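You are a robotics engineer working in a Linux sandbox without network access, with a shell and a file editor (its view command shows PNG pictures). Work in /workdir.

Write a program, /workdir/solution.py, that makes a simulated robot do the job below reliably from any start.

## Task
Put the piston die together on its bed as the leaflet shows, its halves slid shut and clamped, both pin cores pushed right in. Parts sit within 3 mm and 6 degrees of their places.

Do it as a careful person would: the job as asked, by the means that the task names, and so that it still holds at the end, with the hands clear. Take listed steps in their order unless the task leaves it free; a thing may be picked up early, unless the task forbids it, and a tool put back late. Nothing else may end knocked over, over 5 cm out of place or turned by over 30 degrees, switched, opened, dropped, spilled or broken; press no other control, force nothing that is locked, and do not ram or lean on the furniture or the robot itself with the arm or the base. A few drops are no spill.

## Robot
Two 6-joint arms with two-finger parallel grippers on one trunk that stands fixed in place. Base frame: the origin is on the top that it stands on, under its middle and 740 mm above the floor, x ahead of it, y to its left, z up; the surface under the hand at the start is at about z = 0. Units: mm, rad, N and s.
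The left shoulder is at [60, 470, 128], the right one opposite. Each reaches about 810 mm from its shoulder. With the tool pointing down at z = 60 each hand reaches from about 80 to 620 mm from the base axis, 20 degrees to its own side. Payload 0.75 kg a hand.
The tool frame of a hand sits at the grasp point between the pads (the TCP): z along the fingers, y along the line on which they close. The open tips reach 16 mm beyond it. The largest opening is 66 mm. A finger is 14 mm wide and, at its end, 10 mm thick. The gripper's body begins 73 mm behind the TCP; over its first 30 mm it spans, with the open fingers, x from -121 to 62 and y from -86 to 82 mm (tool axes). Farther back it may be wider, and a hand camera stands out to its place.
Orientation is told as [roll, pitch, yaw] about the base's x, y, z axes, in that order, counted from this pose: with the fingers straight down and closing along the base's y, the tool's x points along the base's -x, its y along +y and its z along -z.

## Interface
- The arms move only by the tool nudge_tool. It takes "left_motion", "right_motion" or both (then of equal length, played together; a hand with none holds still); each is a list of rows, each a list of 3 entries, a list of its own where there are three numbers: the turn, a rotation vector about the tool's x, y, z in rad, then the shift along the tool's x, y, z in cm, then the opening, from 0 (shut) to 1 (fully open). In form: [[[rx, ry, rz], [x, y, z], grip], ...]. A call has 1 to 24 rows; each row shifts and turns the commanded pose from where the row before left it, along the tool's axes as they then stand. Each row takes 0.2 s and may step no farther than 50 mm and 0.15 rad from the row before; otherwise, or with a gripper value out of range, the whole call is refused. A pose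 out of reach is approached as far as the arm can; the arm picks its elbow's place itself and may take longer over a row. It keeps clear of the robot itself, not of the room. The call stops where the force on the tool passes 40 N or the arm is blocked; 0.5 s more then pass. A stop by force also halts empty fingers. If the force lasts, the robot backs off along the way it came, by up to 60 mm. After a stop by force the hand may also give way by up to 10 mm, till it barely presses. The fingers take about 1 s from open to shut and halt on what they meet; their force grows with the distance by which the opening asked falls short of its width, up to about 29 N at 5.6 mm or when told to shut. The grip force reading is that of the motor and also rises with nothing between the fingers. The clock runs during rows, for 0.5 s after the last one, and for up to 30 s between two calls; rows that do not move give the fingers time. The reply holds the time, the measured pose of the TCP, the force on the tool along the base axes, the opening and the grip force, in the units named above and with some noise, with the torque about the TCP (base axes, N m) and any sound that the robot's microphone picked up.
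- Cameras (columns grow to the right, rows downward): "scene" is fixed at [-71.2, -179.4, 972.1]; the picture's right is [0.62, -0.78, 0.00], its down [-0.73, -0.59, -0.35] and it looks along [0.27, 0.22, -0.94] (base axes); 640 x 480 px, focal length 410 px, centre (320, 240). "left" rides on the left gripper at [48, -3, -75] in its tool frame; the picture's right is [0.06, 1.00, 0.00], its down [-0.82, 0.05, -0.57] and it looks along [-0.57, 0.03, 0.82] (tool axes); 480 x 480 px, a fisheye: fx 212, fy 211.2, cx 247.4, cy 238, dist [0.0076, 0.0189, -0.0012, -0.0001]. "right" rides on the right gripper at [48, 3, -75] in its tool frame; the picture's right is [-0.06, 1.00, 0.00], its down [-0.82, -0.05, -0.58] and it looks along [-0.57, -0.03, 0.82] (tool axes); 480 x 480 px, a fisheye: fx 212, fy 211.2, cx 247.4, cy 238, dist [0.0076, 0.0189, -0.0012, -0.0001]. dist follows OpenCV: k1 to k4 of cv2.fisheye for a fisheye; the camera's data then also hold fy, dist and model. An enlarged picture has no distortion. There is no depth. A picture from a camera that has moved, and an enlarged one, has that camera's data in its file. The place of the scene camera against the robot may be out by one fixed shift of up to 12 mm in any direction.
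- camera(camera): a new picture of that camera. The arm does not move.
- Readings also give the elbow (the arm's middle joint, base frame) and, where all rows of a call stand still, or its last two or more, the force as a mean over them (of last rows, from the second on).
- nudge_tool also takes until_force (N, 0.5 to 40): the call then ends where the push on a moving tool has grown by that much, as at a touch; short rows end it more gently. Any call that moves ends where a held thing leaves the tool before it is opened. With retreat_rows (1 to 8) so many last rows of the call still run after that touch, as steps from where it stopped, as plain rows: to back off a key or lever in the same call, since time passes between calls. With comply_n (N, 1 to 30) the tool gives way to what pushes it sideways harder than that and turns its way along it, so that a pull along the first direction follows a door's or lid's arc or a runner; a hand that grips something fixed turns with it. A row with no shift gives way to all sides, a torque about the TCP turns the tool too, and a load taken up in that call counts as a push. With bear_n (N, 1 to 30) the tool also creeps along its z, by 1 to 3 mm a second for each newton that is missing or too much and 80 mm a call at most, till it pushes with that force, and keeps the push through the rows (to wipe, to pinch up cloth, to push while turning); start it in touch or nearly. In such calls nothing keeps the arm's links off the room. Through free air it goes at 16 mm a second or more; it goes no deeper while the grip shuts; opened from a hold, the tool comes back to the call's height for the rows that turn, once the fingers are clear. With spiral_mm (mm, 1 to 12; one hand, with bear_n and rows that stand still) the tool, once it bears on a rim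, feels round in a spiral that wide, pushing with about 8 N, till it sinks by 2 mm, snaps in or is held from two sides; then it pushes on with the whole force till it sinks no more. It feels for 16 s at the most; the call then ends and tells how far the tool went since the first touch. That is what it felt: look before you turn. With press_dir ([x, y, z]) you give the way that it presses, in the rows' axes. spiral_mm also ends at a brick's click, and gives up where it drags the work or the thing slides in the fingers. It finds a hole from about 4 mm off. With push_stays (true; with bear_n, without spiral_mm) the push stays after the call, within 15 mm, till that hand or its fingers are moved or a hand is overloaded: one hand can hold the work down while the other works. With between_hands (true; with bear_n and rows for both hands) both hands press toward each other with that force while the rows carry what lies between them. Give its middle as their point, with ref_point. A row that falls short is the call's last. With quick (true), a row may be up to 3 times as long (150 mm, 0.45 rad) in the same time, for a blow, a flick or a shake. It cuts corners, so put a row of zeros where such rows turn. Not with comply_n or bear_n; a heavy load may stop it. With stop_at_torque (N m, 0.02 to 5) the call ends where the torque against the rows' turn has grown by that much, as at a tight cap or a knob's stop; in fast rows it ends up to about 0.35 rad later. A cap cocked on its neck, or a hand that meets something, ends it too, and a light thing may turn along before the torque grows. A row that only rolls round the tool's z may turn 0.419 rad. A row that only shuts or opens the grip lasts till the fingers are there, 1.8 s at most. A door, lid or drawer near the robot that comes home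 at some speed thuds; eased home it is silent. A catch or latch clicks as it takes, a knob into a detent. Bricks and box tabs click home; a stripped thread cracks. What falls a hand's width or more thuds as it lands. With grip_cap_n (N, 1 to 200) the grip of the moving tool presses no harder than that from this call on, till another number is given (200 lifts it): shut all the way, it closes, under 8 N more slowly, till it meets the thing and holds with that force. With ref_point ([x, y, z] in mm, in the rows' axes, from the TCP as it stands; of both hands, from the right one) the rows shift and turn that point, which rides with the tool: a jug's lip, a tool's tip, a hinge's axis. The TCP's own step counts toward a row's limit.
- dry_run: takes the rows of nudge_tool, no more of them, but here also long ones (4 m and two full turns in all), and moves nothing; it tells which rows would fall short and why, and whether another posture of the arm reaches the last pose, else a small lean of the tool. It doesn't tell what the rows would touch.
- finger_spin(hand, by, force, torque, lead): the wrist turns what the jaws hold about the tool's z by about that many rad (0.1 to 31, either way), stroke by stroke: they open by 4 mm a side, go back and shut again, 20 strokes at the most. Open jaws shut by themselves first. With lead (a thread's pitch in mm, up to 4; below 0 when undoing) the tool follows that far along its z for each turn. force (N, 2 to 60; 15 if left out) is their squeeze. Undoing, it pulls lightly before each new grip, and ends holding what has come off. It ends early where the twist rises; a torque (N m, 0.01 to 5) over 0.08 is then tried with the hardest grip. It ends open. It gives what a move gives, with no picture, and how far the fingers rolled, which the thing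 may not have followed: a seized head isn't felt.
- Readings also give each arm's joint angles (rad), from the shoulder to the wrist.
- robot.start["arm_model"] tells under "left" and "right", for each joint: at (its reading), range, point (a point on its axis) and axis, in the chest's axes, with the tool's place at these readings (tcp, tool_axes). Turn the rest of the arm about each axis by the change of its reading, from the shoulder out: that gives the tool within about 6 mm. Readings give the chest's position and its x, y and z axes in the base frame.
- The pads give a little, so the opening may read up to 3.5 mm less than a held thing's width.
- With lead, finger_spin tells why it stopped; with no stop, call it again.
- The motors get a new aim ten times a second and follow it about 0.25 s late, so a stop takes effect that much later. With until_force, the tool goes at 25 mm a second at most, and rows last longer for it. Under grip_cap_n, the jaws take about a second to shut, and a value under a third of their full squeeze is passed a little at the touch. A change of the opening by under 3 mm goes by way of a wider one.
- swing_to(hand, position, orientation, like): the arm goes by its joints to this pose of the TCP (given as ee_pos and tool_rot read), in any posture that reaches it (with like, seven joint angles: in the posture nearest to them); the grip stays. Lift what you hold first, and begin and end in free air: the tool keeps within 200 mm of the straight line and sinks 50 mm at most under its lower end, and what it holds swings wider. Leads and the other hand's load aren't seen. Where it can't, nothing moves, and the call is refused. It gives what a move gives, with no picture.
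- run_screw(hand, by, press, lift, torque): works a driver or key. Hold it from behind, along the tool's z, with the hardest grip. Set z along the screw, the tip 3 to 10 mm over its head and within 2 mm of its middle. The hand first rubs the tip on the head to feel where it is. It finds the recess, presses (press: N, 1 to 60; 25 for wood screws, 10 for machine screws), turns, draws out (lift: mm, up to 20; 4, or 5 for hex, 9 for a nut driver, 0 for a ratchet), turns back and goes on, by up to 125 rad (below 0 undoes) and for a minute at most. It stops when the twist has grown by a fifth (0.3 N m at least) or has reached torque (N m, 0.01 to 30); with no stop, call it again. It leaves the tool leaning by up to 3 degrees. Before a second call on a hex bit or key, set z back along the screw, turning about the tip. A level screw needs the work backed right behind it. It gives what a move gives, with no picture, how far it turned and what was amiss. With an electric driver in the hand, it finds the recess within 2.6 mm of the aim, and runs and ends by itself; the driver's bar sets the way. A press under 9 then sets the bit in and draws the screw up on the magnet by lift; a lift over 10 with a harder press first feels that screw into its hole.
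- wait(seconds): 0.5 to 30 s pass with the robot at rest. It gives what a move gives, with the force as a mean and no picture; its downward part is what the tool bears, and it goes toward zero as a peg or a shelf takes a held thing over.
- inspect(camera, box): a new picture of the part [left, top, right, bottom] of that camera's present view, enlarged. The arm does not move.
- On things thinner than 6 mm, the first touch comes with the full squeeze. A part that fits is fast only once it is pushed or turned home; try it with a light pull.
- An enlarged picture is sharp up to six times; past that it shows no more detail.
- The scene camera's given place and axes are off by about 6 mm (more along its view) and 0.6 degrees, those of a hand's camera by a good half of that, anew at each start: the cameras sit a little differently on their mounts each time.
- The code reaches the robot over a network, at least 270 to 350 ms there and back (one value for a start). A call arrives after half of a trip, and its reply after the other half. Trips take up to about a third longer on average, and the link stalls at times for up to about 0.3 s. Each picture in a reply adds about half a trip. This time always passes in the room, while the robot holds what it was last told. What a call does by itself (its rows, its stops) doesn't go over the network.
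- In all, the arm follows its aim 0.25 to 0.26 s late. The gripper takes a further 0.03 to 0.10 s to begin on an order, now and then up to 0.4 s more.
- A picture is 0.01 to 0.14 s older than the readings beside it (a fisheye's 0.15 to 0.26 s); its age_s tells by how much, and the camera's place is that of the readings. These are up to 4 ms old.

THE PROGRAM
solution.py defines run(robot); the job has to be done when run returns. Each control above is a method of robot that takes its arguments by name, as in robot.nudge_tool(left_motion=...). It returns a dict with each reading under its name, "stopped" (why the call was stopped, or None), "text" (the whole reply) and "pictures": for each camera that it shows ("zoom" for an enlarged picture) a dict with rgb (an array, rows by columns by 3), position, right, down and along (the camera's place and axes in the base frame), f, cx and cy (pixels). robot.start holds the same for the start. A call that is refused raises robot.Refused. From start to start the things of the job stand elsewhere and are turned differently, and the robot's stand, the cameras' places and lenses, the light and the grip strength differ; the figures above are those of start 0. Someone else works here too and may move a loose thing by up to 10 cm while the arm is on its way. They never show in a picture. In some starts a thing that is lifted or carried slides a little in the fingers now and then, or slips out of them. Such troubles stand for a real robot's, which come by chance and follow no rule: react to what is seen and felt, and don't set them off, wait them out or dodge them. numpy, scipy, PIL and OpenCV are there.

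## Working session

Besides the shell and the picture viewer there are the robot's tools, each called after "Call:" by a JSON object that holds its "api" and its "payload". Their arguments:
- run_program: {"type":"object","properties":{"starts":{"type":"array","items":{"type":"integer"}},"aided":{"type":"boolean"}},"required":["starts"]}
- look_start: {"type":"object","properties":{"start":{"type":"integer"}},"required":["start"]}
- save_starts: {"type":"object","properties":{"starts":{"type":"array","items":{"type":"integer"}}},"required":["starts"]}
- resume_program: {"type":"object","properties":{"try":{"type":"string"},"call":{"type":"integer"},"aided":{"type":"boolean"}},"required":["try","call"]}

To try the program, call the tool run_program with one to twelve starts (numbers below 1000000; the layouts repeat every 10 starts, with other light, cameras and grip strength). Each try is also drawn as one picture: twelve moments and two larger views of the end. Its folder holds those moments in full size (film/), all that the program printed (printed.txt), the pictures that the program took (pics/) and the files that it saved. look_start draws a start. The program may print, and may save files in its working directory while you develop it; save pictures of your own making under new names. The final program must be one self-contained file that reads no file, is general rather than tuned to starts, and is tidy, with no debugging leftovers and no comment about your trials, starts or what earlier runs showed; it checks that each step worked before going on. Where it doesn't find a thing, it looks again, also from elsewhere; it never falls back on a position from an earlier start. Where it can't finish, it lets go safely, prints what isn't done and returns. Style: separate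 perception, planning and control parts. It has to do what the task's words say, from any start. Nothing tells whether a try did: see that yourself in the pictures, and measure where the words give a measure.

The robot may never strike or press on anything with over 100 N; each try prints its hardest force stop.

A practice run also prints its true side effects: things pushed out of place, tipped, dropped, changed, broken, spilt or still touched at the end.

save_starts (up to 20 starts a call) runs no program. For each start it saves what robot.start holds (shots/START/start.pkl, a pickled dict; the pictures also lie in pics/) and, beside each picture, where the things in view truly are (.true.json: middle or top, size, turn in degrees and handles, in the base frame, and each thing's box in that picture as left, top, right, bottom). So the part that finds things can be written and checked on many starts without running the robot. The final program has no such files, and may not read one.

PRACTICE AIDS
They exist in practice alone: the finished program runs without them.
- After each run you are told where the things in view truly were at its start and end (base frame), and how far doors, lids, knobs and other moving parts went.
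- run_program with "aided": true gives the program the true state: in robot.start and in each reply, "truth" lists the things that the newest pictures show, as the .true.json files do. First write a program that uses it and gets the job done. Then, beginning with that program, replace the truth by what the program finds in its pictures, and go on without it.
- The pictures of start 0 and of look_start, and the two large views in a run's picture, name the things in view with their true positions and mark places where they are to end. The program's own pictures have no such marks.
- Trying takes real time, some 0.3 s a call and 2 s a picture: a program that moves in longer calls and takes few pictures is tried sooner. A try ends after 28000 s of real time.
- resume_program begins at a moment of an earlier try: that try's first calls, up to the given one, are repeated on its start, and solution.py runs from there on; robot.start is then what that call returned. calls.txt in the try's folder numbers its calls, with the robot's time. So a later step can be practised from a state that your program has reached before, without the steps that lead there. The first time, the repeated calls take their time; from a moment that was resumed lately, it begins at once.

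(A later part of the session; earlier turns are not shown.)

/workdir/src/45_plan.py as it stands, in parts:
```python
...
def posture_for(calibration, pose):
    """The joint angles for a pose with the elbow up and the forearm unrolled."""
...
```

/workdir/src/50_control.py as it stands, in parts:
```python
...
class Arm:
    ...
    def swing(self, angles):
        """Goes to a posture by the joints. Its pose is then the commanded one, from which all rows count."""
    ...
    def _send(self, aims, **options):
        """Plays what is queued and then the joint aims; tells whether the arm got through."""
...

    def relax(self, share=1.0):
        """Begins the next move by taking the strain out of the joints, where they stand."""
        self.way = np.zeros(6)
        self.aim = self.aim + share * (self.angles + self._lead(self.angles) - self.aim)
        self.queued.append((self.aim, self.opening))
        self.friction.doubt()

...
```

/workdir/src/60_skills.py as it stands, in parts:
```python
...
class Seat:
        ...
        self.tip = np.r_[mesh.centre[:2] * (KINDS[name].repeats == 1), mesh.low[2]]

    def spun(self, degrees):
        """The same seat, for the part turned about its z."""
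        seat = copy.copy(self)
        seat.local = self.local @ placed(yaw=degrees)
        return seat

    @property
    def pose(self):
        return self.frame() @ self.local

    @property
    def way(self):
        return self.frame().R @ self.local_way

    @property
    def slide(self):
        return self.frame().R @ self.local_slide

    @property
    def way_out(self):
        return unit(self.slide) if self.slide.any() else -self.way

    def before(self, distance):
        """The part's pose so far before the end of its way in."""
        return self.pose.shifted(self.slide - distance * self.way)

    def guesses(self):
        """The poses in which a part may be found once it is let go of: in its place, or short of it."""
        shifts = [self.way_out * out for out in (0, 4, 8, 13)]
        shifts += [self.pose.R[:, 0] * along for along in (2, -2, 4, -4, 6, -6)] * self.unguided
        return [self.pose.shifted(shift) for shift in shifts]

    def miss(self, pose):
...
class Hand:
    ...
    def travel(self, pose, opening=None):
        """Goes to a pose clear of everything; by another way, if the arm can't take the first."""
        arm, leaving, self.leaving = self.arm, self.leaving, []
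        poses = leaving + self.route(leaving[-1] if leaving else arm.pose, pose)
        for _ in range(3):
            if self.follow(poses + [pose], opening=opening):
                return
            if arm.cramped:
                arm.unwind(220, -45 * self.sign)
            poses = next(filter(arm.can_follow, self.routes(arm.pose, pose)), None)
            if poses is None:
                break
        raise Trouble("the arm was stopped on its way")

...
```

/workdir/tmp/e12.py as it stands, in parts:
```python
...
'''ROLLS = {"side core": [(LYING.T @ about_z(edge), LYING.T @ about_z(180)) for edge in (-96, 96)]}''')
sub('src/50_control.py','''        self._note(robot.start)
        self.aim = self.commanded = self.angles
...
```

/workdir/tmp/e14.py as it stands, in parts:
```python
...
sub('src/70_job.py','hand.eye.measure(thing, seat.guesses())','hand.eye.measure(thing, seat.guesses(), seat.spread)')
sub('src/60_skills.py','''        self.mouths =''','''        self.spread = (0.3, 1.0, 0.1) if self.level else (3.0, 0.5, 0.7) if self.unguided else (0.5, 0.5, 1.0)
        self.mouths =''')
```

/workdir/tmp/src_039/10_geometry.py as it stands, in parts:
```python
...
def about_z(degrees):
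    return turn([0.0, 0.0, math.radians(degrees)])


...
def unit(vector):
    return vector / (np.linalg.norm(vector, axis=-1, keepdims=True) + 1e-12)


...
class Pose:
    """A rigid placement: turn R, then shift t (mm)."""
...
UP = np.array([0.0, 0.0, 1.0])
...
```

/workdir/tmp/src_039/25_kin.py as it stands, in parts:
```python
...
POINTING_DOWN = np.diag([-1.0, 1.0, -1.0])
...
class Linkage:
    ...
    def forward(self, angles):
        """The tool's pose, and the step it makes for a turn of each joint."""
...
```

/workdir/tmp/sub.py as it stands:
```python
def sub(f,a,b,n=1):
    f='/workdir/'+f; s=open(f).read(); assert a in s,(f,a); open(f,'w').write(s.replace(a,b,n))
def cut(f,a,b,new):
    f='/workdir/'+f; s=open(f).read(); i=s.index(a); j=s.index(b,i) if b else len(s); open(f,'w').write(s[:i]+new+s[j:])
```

View /workdir/tmp/m.png

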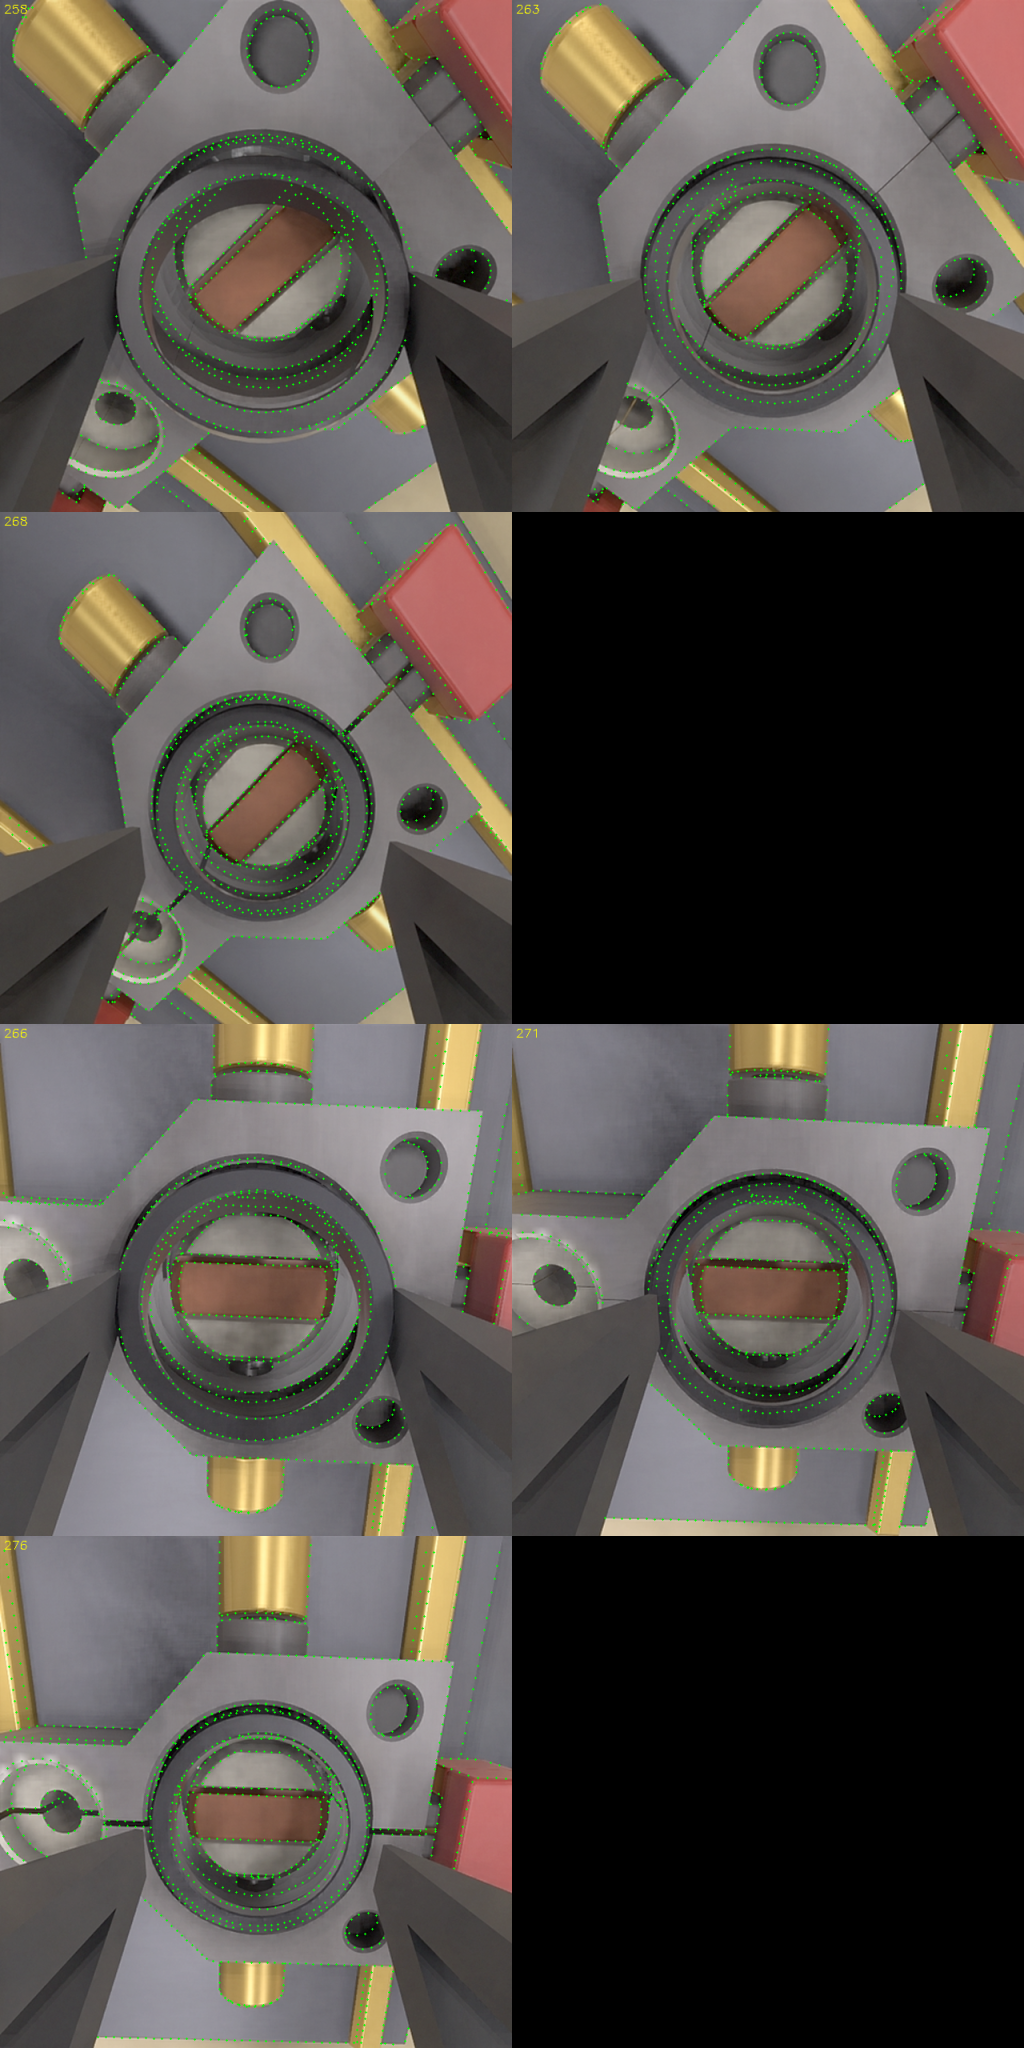

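```bash
cd /workdir; cat tmp/ms.py; cat dev/tools.py | sed -n 1,80p; sed -n '/^def judge/,/^def /p' src/35_find.py; for s in 155 159 156; do awk '/^== /{n=$2} n==16||n==5||n==6' runs/042_start$s/trace.txt | grep -v ' line \| held \| feed ' | sed 's/  */ /g' | cut -c1-150; done
```

```text
exec(open('/workdir/dev/env.py').read())
for s,calls in (('152',(340,350,365,366,413,462)),('147',(287,305,319,408,444))):
  R=Run(41,s); ref=None
  for c in sorted(R.states):
    cl=[(i,Pose(*p)) for i,n,p,f in R.states[c]['things'] if n=='clamp' and f]
    if cl: ref=cl[0]; break
  for c in calls:
    st=R.states[c]; pic,cam,bodies=R.view(c); k=[i for i,(idx,*_) in enumerate(st['things']) if idx==ref[0]][0]; n=len(st['things'])
    others=[Body(b.mesh,Placement(b.pose),False) for i,b in enumerate(bodies[:n]) if i!=k]; v=View(pic,Placement(cam.pose),[b for b in bodies[n:] if b.placement is cam]); out=[]
    for dx in (0,2,-2,4,-4,6):
        pl=Placement(ref[1].shifted([dx,0,0]),(3,.5,.7,1,1,1)); e,co=judge([v],KINDS['clamp'].mesh,pl,others,(6,3)); out.append(f'{dx}:{e:.2f}/{pl.pose.t[0]-ref[1].t[0]:.1f}')
    print(s,c,*out)
import sys,glob,inspect as _i
sys.path.insert(0,'/workdir/tmp')
from lg import pics,loadpic,mont
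np.set_printoptions(precision=2,suppress=True,linewidth=170)
def campose(d):
    R=np.array([d['right'],d['down'],d['along']]).T; u,_,v=np.linalg.svd(R); return Pose(d['position'],u@v)
def overlay(ps,scale=1,crop=None):
    im=np.ascontiguousarray(cv2.resize(ps.picture.rgb,None,fx=scale,fy=scale,interpolation=cv2.INTER_CUBIC))
    hit=((ps.trust>0.1)&(np.abs(ps.misses())<1.3)).any(1) if hasattr(ps,'trust') and len(ps) else np.zeros(len(ps),bool)
    for u,h in zip(ps.pixels(),hit):
        x,y=np.rint((u+.5)*scale-.5).astype(int); im[max(y,0):y+(2 if scale>1 else 1),max(x,0):x+(2 if scale>1 else 1)]=(0,255,0) if h else (255,0,255)
    if crop: im=im[crop[1]*scale:crop[3]*scale,crop[0]*scale:crop[2]*scale]
    return im
def aim(picture,camera,bodies,reach):
    ps=EdgePoints(picture,camera,bodies); sh=best_shift(ps,reach); c=ps.pixels().mean(0)
    a,b=picture.rays([c,c+sh]); camera.pose=Pose(camera.pose.t,camera.pose.R@turn(np.cross(b,a))); return sh
class Shape:
    def __init__(s,fn,free=None,fixed=(),**kw):
        s.fn=fn; s.p={k:float(v.default) for k,v in _i.signature(fn).parameters.items()}; s.p.update(kw); s.p0=dict(s.p)
        s.free=[k for k in (free if free is not None else s.p) if k not in fixed]; s.users=[]; s.build()
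    def build(s):
        s.mesh=Mesh(s.fn(**s.p))
        for b in s.users: b.mesh=s.mesh
    def body(s,pl,**k): b=Body(s.mesh,pl,**k); s.users.append(b); return b
def shapefit(views,shapes,reaches=(6,4,3,3),spacing=4,sig=2.0):
    for reach in reaches:
        sets=[EdgePoints(*v,spacing) for v in views]; sets=[p for p in sets if len(p)]
        for p in sets: p.search(reach)
        D={}
        for s in shapes:
            for k in s.free:
                m=Mesh(s.fn(**{**s.p,k:s.p[k]+.002}))
                D[s,k]=(m.points-s.mesh.points)/.002 if m.points.shape==s.mesh.points.shape else print('topology',k) or s.mesh.points*0
        keys=list(D); delta=np.zeros(len(keys)); dl=[]
        for p in sets:
            d=np.zeros((len(keys),len(p),3))
            for j,(s,k) in enumerate(keys):
                for n,b in enumerate(p.bodies):
                    if b in s.users:
                        o=p.owner==n; e=s.mesh.edges[p.edge[o]]; f=p.fraction[o][:,None]; d[j,o]=D[s,k][e[:,0]]*(1-f)+D[s,k][e[:,1]]*f
            dl.append(d)
        for blur in np.geomspace(reach/2,max(.8,reach/8),5):
            terms=[(p.slopes(),*p.pull(blur)) for p in sets]
            free=list({pl:None for sl,_,_ in terms for pl in sl}); n=6*len(free); N=n+len(keys); A=np.zeros((N,N)); v=np.zeros(N)
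            for p,d,(sl,w,way) in zip(sets,dl,terms):
                J=np.zeros((len(p),N))
                for pl,b in sl.items(): i=free.index(pl)*6; J[:,i:i+6]=b
                seen=p.in_camera(); here=p.picture.project(seen)
                g=np.stack([((p.picture.project(seen+.01*a)-here)*p.normal).sum(1) for a in np.eye(3)],1)*100@p.camera.pose.R.T
                for m in np.unique(p.owner): g[p.owner==m]=g[p.owner==m]@p.bodies[m].pose.R
                J[:,n:]=(d*g).sum(2).T; w=w/max(blur,1)**2
                A+=J.T@(J*w[:,None]); v+=J.T@(w*way)
            for i,pl in enumerate(free): A[6*i:6*i+6,6*i:6*i+6]+=pl.information; v[6*i:6*i+6]+=pl.information@pl.prior.minus(pl.pose)
            for j,(s,k) in enumerate(keys): A[n+j,n+j]+=sig**-2; v[n+j]+=(s.p0[k]-s.p[k]-delta[j])/sig**2
            C=np.linalg.inv(A); st=C@v
            for i,pl in enumerate(free): pl.pose=pl.pose.stepped(st[6*i:6*i+6])
            delta+=st[n:]
            for p,d in zip(sets,dl): p.local=p.local+np.einsum('j,jnk->nk',st[n:],d)
        for j,(s,k) in enumerate(keys): s.p[k]+=delta[j]
        for s in shapes: s.build()
    sd=np.sqrt(np.diag(C))[n:]
    for s in shapes: print(s.fn.__name__,', '.join(f'{k}={s.p[k]:.2f}'+('?' if sd[j]>.25 else '') for j,(t,k) in enumerate(keys) if t is s))
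    return sets
def mosaic(run,scale=5):
    Z=pics(run,'zoom','mosaic'); S=[p for p in pics(run,'scene')][-1]
    im=cv2.resize(S['rgb'],None,fx=scale,fy=scale,interpolation=cv2.INTER_CUBIC)
    for z in Z:
        x0=int(round(S['cx']*scale-z['cx'])); y0=int(round(S['cy']*scale-z['cy'])); im[y0:y0+480,x0:x0+640]=z['rgb']
    d=dict(S); d.update(rgb=im,f=Z[0]['f'],cx=S['cx']*scale,cy=S['cy']*scale); return d
def crop(d,P,half,cam=None,out=480):
    pc=Picture({**d,'rgb':d['rgb'][:8,:8]}); cam=cam or campose(d); q=cam.inverse(np.array([P],float)); u=pc.project(q)[0]; h=half*d['f']/q[0,2]
    s=out/(2*h); M=np.array([[s,0,-s*(u[0]-h)],[0,s,-s*(u[1]-h)]]); return cv2.warpAffine(d['rgb'],M,(out,out),flags=cv2.INTER_CUBIC)
def gam(im,g=.6): return (255*(im/255.)**g).astype(np.uint8)
def tool(s,h): return Pose(s[h+'_ee_pos'],Rotation.from_euler('xyz',s[h+'_tool_rot']).as_matrix()@np.diag([-1.,1,-1]))
def fingers(FS,gap,pl,matched=True):
    out=[]
    for m in (Pose(),MIRROR):
        o=m@Pose([0,gap/2,0]); out+=[FS.body(pl,offset=o,matched=matched),Body(KN,pl,False,o)]
    return out+[Body(PALM,pl,False)]
import pickle
def judge(views, mesh, placement, others, reaches=(8, 4, 3)):
    """Fits a body to views whose cameras are known. Gives its share of edges that are found
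    and how well its colours match, in the views that show enough of it."""
    body = Body(mesh, placement)
    views = [view.fixed() for view in views]
    views = [view for view in views if view.colour_match(body, others)[1] > 0.25]
    if not views:
        return 0.0, 0.0
    point_sets = fit([view.with_bodies([body] + others) for view in views], reaches, 3.0)
    hit, sought = np.sum([points.support(body) for points in point_sets], 0)
    colour, visible = np.array([view.colour_match(body, others) for view in views]).T
    return hit / max(sought, 15), float(colour @ visible / max(visible.sum(), 1e-6))


def buried(points, bodies):
== 5 far clamp at call 129 t=297 wall=392 cpu=62
 [131] grasp left 3.76 30.00 0.05 0.00 far clamp
 [137] at grasp [ 1.48 -1.01 1.29]
 [139] at grasp [-0.49 2.68 -3.03]
 [140] at grasp [ 0.82 1.02 -1.16]
 [150] centre 6.26 [-0.34 -0.17 -0. ]
 [151] centre 5.57 [-0.29 -0.32 -0. ]
 judge [0.97 0.67]
 [154] done [ 0.03 -0.54 -0.47] 0.29
== 6 near clamp at call 154 t=352 wall=431 cpu=65
 [155] grasp left 4.04 15.80 0.62 0.00 near clamp
 [160] at grasp [0.65 0.63 0.09]
 [162] look failed
 [169] centre 6.11 [ 0.72 -0.03 -0. ]
 [170] centre 4.52 [ 0.46 0.55 -0. ]
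 judge [0.97 0.83]
 [173] done [ 0.73 0.32 -0.19] 1.36
== 16 last right pin core at call 394 t=867
 judge [0.83 0.62]
 [398] done [ 0.36 -0.84 -0.03] 0.61
== 16 last left pin core at call 398 t=876
 judge [0.81 0.55]
 [402] done [ 0.04 0.69 -0.02] 0.75
== 16 last near clamp at call 402 t=889
 judge [0.72 0.71]
 [407] done [-1.54 -0.17 0.53] 0.69
== 16 last far clamp at call 407 t=902
 judge [0.59 0.61]
 judge [0.53 0.6 ]
 judge [0.56 0.67]
 judge [0.53 0.62]
 judge [0.94 0.7 ]
 [411] done [ 3.5 -0.46 0.23] 0.35
 [416] at grasp [-0.61 -0.57 2.57]
 [418] at grasp [-1.06 0.7 -2.33]
 [419] at grasp [-0.74 0.07 -0.2 ]
 [423] shifted -0.30 [0.26 0.18 0. ]
 judge [0.93 0.73]
 [425] done [ 0.2 0.18 -0.12] 0.52
The die is put together.
end 941.4 1027.3170945644379 {'swing_to': 1.3, 'nudge_tool': 476.0, 'camera': 65.1, 'dry_run': 22.5, 'inspect': 156.4}
== 5 far clamp at call 124 t=299 wall=394 cpu=62
 [126] grasp left 4.45 15.80 0.02 0.00 far clamp
 [133] at grasp [ 0.46 -0.07 -0.16]
 [135] look failed
 [144] centre 8.54 [ 0.38 -0.58 0. ]
 [145] centre 4.03 [0.22 0.18 0. ]
 judge [0.99 0.9 ]
 [148] done [-0.17 0.44 0.71] 0.39
== 6 near clamp at call 148 t=356 wall=437 cpu=66
 [149] grasp left 3.90 15.80 0.03 0.00 near clamp
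 [154] at grasp [-0.49 -0.82 0.29]
 [164] centre 7.09 [ 0.96 -0.22 0. ]
 [165] centre 4.98 [ 1.06 -0.24 0. ]
 [166] centre 3.17 [0.24 0.3 0. ]
 judge [0.96 0.93]
 [169] done [0.46 0.49 0.87] 0.70
== 16 last right pin core at call 370 t=838
 judge [0.82 0.67]
 [373] done [ 0.21 -1.25 -0.02] 0.65
== 16 last left pin core at call 373 t=845
 judge [0.83 0.71]
 [377] done [-0.16 1.01 -0.02] 0.36
== 16 last near clamp at call 377 t=858
 judge [0.7 0.85]
 [382] done [-2.16 0.07 0.61] 0.73
 [387] at grasp [-0.06 0.36 -0.95]
 [391] shifted 1.91 [-1.34 0.24 0. ]
 [393] shifted 2.03 [-1.21 0.09 0. ]
 [395] shifted 2.31 [-0.32 0.18 0. ]
 judge [0.95 0.8 ]
 [397] done [0.05 0.2 1.04] 0.33
== 16 last far clamp at call 397 t=898
 judge [0.56 0.59]
 judge [0.39 0.61]
 judge [0.87 0.65]
 [401] done [ 2.3 -0.07 3.99] 0.44
 [404] pressed [-0.03 0.15 -0.71] [-0.9 -1.7 9.7]
 judge [0.59 0.61]
 judge [0.45 0.59]
 judge [0.82 0.67]
 [407] done [2.61 0.29 3.27] 0.35
 [410] pressed [-0.42 0.3 -0.63] [2.5 5.4 2.8]
 judge [0.57 0.58]
 judge [0.41 0.63]
 judge [0.82 0.67]
 [413] done [2.47 0.16 3.08] 0.31
far clamp: the clamp isn't right home
 judge [0.57 0.59]
 judge [0.55 0.59]
 judge [0.79 0.65]
 [418] done [2.19 0.06 3.78] 0.48
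 [421] pressed [-0.52 -0.14 -0.51] [-1.6 -2.3 11.6]
 judge [0.58 0.61]
 judge [0.41 0.64]
 judge [0.76 0.67]
 [424] done [2.49 0.19 3.44] 0.54
 [427] pressed [-0.51 -0.14 -0.77] [2.5 5.5 3.2]
 judge [0.59 0.57]
 judge [0.68 0.67]
 judge [0.8 0.66]
 [430] done [2.44 0.3 3.33] 0.47
far clamp: the clamp isn't right home
 judge [0.56 0.57]
 judge [0.41 0.61]
 judge [0.74 0.64]
 [435] done [2.3 0.17 3.63] 0.45
 [438] pressed [-0.99 -0.58 -0.43] [ 1.4 2.1 12.3]
 judge [0.58 0.6 ]
 judge [0.47 0.6 ]
 judge [0.82 0.68]
 [441] done [2.32 0.11 3.3 ] 0.36
 [444] pressed [ 0.85 -0.53 -0.9 ] [0. 3.6 0.8]
 judge [0.56 0.61]
 judge [0.55 0.69]
 judge [0.8 0.68]
 [447] done [2.43 0.12 3.18] 0.43
far clamp: the clamp isn't right home
Not done: far clamp
end 1002.8 1110.7547886371613 {'swing_to': 1.3, 'nudge_tool': 503.3, 'camera': 68.0, 'dry_run': 28.4, 'inspect': 170.6}
== 5 far clamp at call 142 t=322 wall=431 cpu=64
 [145] grasp left 4.40 30.00 0.03 0.00 far clamp
 [150] at grasp [-0.68 1.09 0.93]
 [159] centre 5.40 [-0.81 0.55 0. ]
 [160] centre 3.70 [0.6 0.29 0. ]
 judge [0.95 0.7 ]
 [163] done [ 1.1 -0.24 -0.46] 0.45
== 6 near clamp at call 163 t=367 wall=465 cpu=67
 [164] grasp left 3.97 15.80 0.01 0.00 near clamp
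 [169] at grasp [ 0.35 1.47 -0.85]
 [171] look failed
 [178] centre 6.53 [ 0.61 -0.25 0. ]
 [179] centre 4.91 [ 0.21 -0.73 0. ]
 judge [0.97 0.93]
 [182] done [0.3 0.02 0.63] 0.37
== 16 last right pin core at call 397 t=881
 judge [0.79 0.59]
 [401] done [-0.13 -0.79 -0.03] 0.44
== 16 last left pin core at call 401 t=889
 judge [0.84 0.61]
 [405] done [ 0.04 0.73 -0.02] 0.29
== 16 last near clamp at call 405 t=902
 judge [0.58 0.74]
 judge [0.45 0.66]
 judge [0.53 0.63]
 judge [0.35 0.58]
 judge [0.56 0.69]
 judge [0.9 0.77]
 [409] done [-3.34 -0.14 1.19] 0.41
 [414] at grasp [-0.96 0.24 0.03]
 [418] shifted 2.04 [-3.88 -0.22 0. ]
 [420] shifted 2.20 [-3.8 -0.38 0. ]
 [422] shifted 2.29 [-3.62 -0.65 0. ]
 [424] shifted 2.34 [-3.41 -0.72 0. ]
 judge [0.66 0.7 ]
 judge [0.59 0.61]
 judge [0.39 0.57]
 judge [0.45 0.5 ]
 judge [0.56 0.62]
 judge [0.95 0.71]
 [426] done [-2.96 -0.59 1.54] 0.40
 [431] at grasp [ 1.16 -0.51 0.19]
 [435] shifted 2.15 [-2.64 -0.41 0. ]
 [437] shifted 2.11 [-2.14 -0.27 0. ]
 [439] shifted 2.13 [-2. -0.42 0. ]
 [441] shifted 1.92 [-1.66 -0.77 0. ]
 judge [0.95 0.8 ]
 [443] done [-1.52 -0.47 1.89] 0.61
== 16 last far clamp at call 443 t=969
 judge [0.57 0.41]
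 judge [0.56 0.4 ]
 judge [0.57 0.51]
 judge [0.56 0.51]
 judge [0.44 0.52]
 judge [0.37 0.39]
 judge [0.96 0.56]
 [447] done [ 4.55 -0.25 0.57] 0.29
 [452] at grasp [ 0.14 -0.34 -0.26]
 [456] shifted 0.27 [ 2.54 -0.19 0. ]
 [458] shifted 0.47 [0.81 0. 0. ]
 [460] shifted -0.02 [ 2.21 -0.2 0. ]
 [462] shifted 0.09 [-0.49 0.61 0. ]
 judge [0.91 0.7 ]
 [464] done [-1.1 0.35 -0.04] 0.64
The die is put together.
end 1010.9 1209.7580864429474 {'swing_to': 1.0, 'nudge_tool': 594.9, 'camera': 64.3, 'dry_run': 25.4, 'inspect': 186.4}
```

```bash
cd /workdir; cp -r src tmp/src_042; cd tmp; cat > ed1.py <<'EOF'
from sub import *
# --- straight elbow / cramped arm
cut('src/50_control.py','    @property\n    def cramped','    def relax','''    @property
    def cramped(self):
        """Whether a joint is at its end, or the elbow so straight that it may bend the wrong way."""
        return np.abs(self.linkage.range - self.angles[:, None]).min() < 0.05 or self.angles[2] < 0.4

    def unwind(self, height=220, reach=440):
        """Frees a cramped arm: lifts the tool with the wrist stiff, and then swings into the usual
        posture, drawn in toward the shoulder."""
        aims = [np.clip(self.angles, *(self.linkage.range + [0.05, -0.05]).T)]
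        for _ in range(int((height - self.pose.t[2]) / 25)):
            slopes = self.linkage.forward(aims[-1])[1][:3, :3]
            aims.append(aims[-1] + np.r_[np.linalg.lstsq(slopes, 25 * UP, rcond=0.05)[0], 0, 0, 0])
        if len(aims) > 1:
            self._send(aims + aims[-1:] * self.SETTLING_ROWS)
        out = (self.pose.t - self.linkage.points[0]) * [1, 1, 0]
        place = self.pose.t - unit(out) * max(np.linalg.norm(out) - reach, 0)
        self.swing(posture_for(self.calibration, Pose(place, about_z(45 * np.sign(out[1])) @ POINTING_DOWN)))

''')
sub('src/60_skills.py','arm.unwind(220, -45 * self.sign)','arm.unwind()')
EOF
python ed1.py; cd ..; grep -n "unwind" src/*; cat dev/smoke.py dev/env.py; sed -n 1,60p dev/fake.py
```

```text
src/50_control.py:163:    def unwind(self, height=220, reach=440):
src/60_skills.py:112:                arm.unwind()
"""smoke.py START FIRST LAST [python code]: runs seats FIRST..LAST-1 on the fake; earlier parts are teleported."""
import sys,os,time
exec(compile(open('/workdir/solution.py').read(),'solution.py','exec')); exec(open('/workdir/dev/truth.py').read()); exec(open('/workdir/dev/fake.py').read())
os.makedirs('/tmp/fake'+sys.argv[1],exist_ok=True); os.chdir('/tmp/fake'+sys.argv[1]); t0=time.time(); F=Fake(int(sys.argv[1])); first,last=int(sys.argv[2]),int(sys.argv[3])
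_w0=0; DROPS=(); _L=robot=Log(F); robot.base=0; job=Job(robot); job.survey(); BED=F.things[0][1]; ATTEMPTS=4
def true_seat(seat): return BED@{'bed_frame':Pose(),'die_frame':placed(0,0,BED_TOP),'crown_frame':placed(0,0,BED_TOP+48)}[seat.frame.__name__]@seat.local
for seat in job.seats[:first]:
    t=[t for t in job.named(seat.name) if not t.fitted][0]; th=min([x for x in F.things if x[0]==seat.name],key=lambda x:np.linalg.norm(x[1].t-t.pose.t))
    th[1]=true_seat(seat); t.put(seat.pose,SEATED,SEATED); t.fitted=True
def hook(s,h,what,th=None):
    if what=='release':
        for seat in job.seats:
            P=true_seat(seat); d=th[1].t-P.t
            if seat.name==th[0] and np.linalg.norm(d)<13 and (th[0]!='side core' or abs((P.inverse@th[1]).yaw)<90):
                rep=KINDS[th[0]].repeats; th[1]=P@placed(yaw=round((P.inverse@th[1]).yaw/180)*180 if rep==2 else 0); print('FAKE seated from',d); return
        th[1]=th[1].shifted([0,0,max(0,-th[1](KINDS[th[0]].points)[:,2].min())]); print('FAKE released at',th[1].t,th[1].tilt)
F.hook=hook
if len(sys.argv)>4: exec(sys.argv[4])
for n,seat in list(enumerate(job.seats))[first:last]:
    print('==',n,seat.label,_calls(),f'cpu={time.process_time():.0f}'); print(job.complete(seat))
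print('sim',F.t,'real',time.time()-t0)
import glob
for f in sorted(glob.glob('/workdir/src/*.py'))+['/workdir/dev/tools.py']: exec(compile(open(f).read(),f,'exec'))
"""A kinematic stand-in for the robot, drawn with my own meshes; for smoke tests only."""
import pickle,copy
class Fake:
    class Refused(Exception): pass
    def __init__(s,start,seed=0,err=1.0):
        S=pickle.load(open(f'/workdir/shots/{start}/start.pkl','rb')); s.S=S; s.rng=np.random.default_rng(seed); s.t=0; s.tag=''; s.calls=0
        s.things=[[n,p] for n,p in true_poses(start)]+[['leaflet',placed(*LEAF[start%10][:2],0,LEAF[start%10][2])]]
        s.L={h:Linkage(S,h) for h in ('left','right')}; s.off={h:s.rng.normal(size=6)*[.01,.01,.01,.02,.02,.02]*err for h in s.L}
        s.q={h:s.L[h].inverse(read_tool(S,h),np.array(S[h+'_joint angles'])[s.L[h].moving]) for h in s.L}; s.cmd={h:read_tool(S,h) for h in s.L}
        s.mount={h:read_tool(S,h).inverse@read_camera(S['pictures'][h]) for h in s.L}; s.gap={h:66. for h in s.L}; s.held={h:None for h in s.L}; s.W=np.array([2.3,14,8,3.5,4.5,2.7])/1000
        s.start={**S,**s.read(),'pictures':{h:s.camera(camera=h)['pictures'][h] for h in s.L}}; s.hook=None
    def true(s,h): return s.L[h].forward(s.q[h]+s.off[h])[0]
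    def read(s,text=''):
        r={'stopped':None,'text':text,'t':s.t,'pictures':{}}
        for h in s.L:
            T=s.L[h].forward(s.q[h])[0]; r[h+'_ee_pos']=T.t.tolist(); r[h+'_tool_rot']=Rotation.from_matrix(T.R@POINTING_DOWN.T).as_euler('xyz').tolist()
            r[h+'_joint angles']=np.insert(s.q[h],2,0).tolist(); r[h+'_finger_gap']=s.gap[h]; r[h+'_contact_force']=[0,0,0]; r[h+'_grasp_force']=0
        return r
    def swing_to(s,**k): return s.read()
    def dry_run(s,**k): return {'text':'every row is in reach','stopped':None}
    def wait(s,seconds): return s.read()
    def nudge_tool(s,left_motion=None,right_motion=None,**k):
        s.calls+=1; text=''
        for h,rows in (('left',left_motion),('right',right_motion)):
            if not rows: continue
            assert 1<=len(rows)<=24
            for rv,sh,g in rows:
                assert np.linalg.norm(rv)<=.15 and np.linalg.norm(sh)<=5 and 0<=g<=1
                s.cmd[h]=s.cmd[h]@Pose(np.array(sh)*10,turn(rv)); aim=s.L[h].inverse(s.cmd[h],s.q[h]); lim=np.clip(aim,*s.L[h].range.T)
                if np.linalg.norm(s.L[h].forward(lim)[0].minus(s.cmd[h])*[1,1,1,100,100,100])>3: text='out of reach'; print('FAKE: out of reach',h,s.cmd[h].t,aim); s.cmd[h]=s.L[h].forward(s.q[h])[0]; break
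                old=s.q[h]; s.q[h]=np.clip(old,aim-s.W,aim+s.W); T=s.true(h); s.t+=.2
                if s.held[h]:
                    s.held[h][0][1]=T@s.held[h][1]
                    if s.hook: s.hook(s,h,'carry')
                    if s.held[h] and g*66>s.gap[h]+.3: th=s.held[h][0]; s.held[h]=None; s.hook and s.hook(s,h,'release',th)
                if not s.held[h]:
                    was=s.gap[h]; s.gap[h]=g*66
                    for th in s.things if g*66<was-1 else []:
                        if th[0] in SEATS or th[0] in('bed','leaflet'): continue
                        p=(T.inverse@th[1])(KINDS[th[0]].points); p=p[(p[:,2]<16)&(p[:,0]>-1.5)&(p[:,0]<10)&(abs(p[:,1])<was/2+.5)]
                        if len(p)>3 and np.ptp(p[:,1])>g*66:
                            s.gap[h]=np.ptp(p[:,1]); s.held[h]=(th,(T.inverse@th[1]).shifted([0,-(p[:,1].max()+p[:,1].min())/2,0])); break
                if s.hook: s.hook(s,h,'row')
        s.t+=.85; return s.read(text)
    def render(s,h,d):
        T=s.true(h); cam=T@s.mount[h]; pc=Picture({**d,'rgb':np.zeros((480,480,3),np.uint8)}); u=np.stack(np.meshgrid(np.arange(480),np.arange(480)),-1).reshape(-1,2); rays=pc.rays(u)@cam.R.T
        depth,own,nrm,mat=cast([Body(KINDS[n].mesh,Placement(p)) for n,p in s.things]+gripper_bodies(Placement(T),Pose(),s.gap[h]),cam.t,rays)
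        C=np.array([COLOURS[m][0] for m in range(13)])[mat]+[5.1,.17,.34]; C[own>=0,0]+=.35*(nrm[own>=0]@[.3,.4,.87])-.2; C[own>=len(s.things),0]=3.6
        g=C[:,0]-(C[:,1]-C[:,2])/3; im=(np.exp(np.c_[g+C[:,1],g,g-C[:,2]])-12).reshape(480,480,3); im[~pc.shows(u,0).reshape(480,480)]=0
        im=cv2.GaussianBlur(im,(0,0),.7)+s.rng.normal(size=im.shape)*1.5; c=s.L[h].forward(s.q[h])[0]@s.mount[h]; s.t+=.5
        return {**d,'rgb':np.clip(im,0,255).astype(np.uint8),'position':c.t,'right':c.R[:,0],'down':c.R[:,1],'along':c.R[:,2]}
    def camera(s,camera): return {'pictures':{camera:s.render(camera,s.S['pictures'][camera])},'stopped':None,'text':''}
    def inspect(s,camera,box):
        pc=Picture(s.S['pictures'][camera]); r=pc.rays([box[:2],box[2:]]); r=r[:,:2]/r[:,2:]; f=480/np.ptp(r,axis=0).max()
        return {'pictures':{'zoom':s.render(camera,dict(f=f,cx=240-f*r[:,0].mean(),cy=240-f*r[:,1].mean()))},'stopped':None,'text':''}
LEAF=[(415,97,7),(456,8,0),(441,58,-6),(421,156,-2),(375,111,-6),(415,-137,1),(367,153,-14),(450,-110,0),(433,43,3),(411,102,-7)]
```

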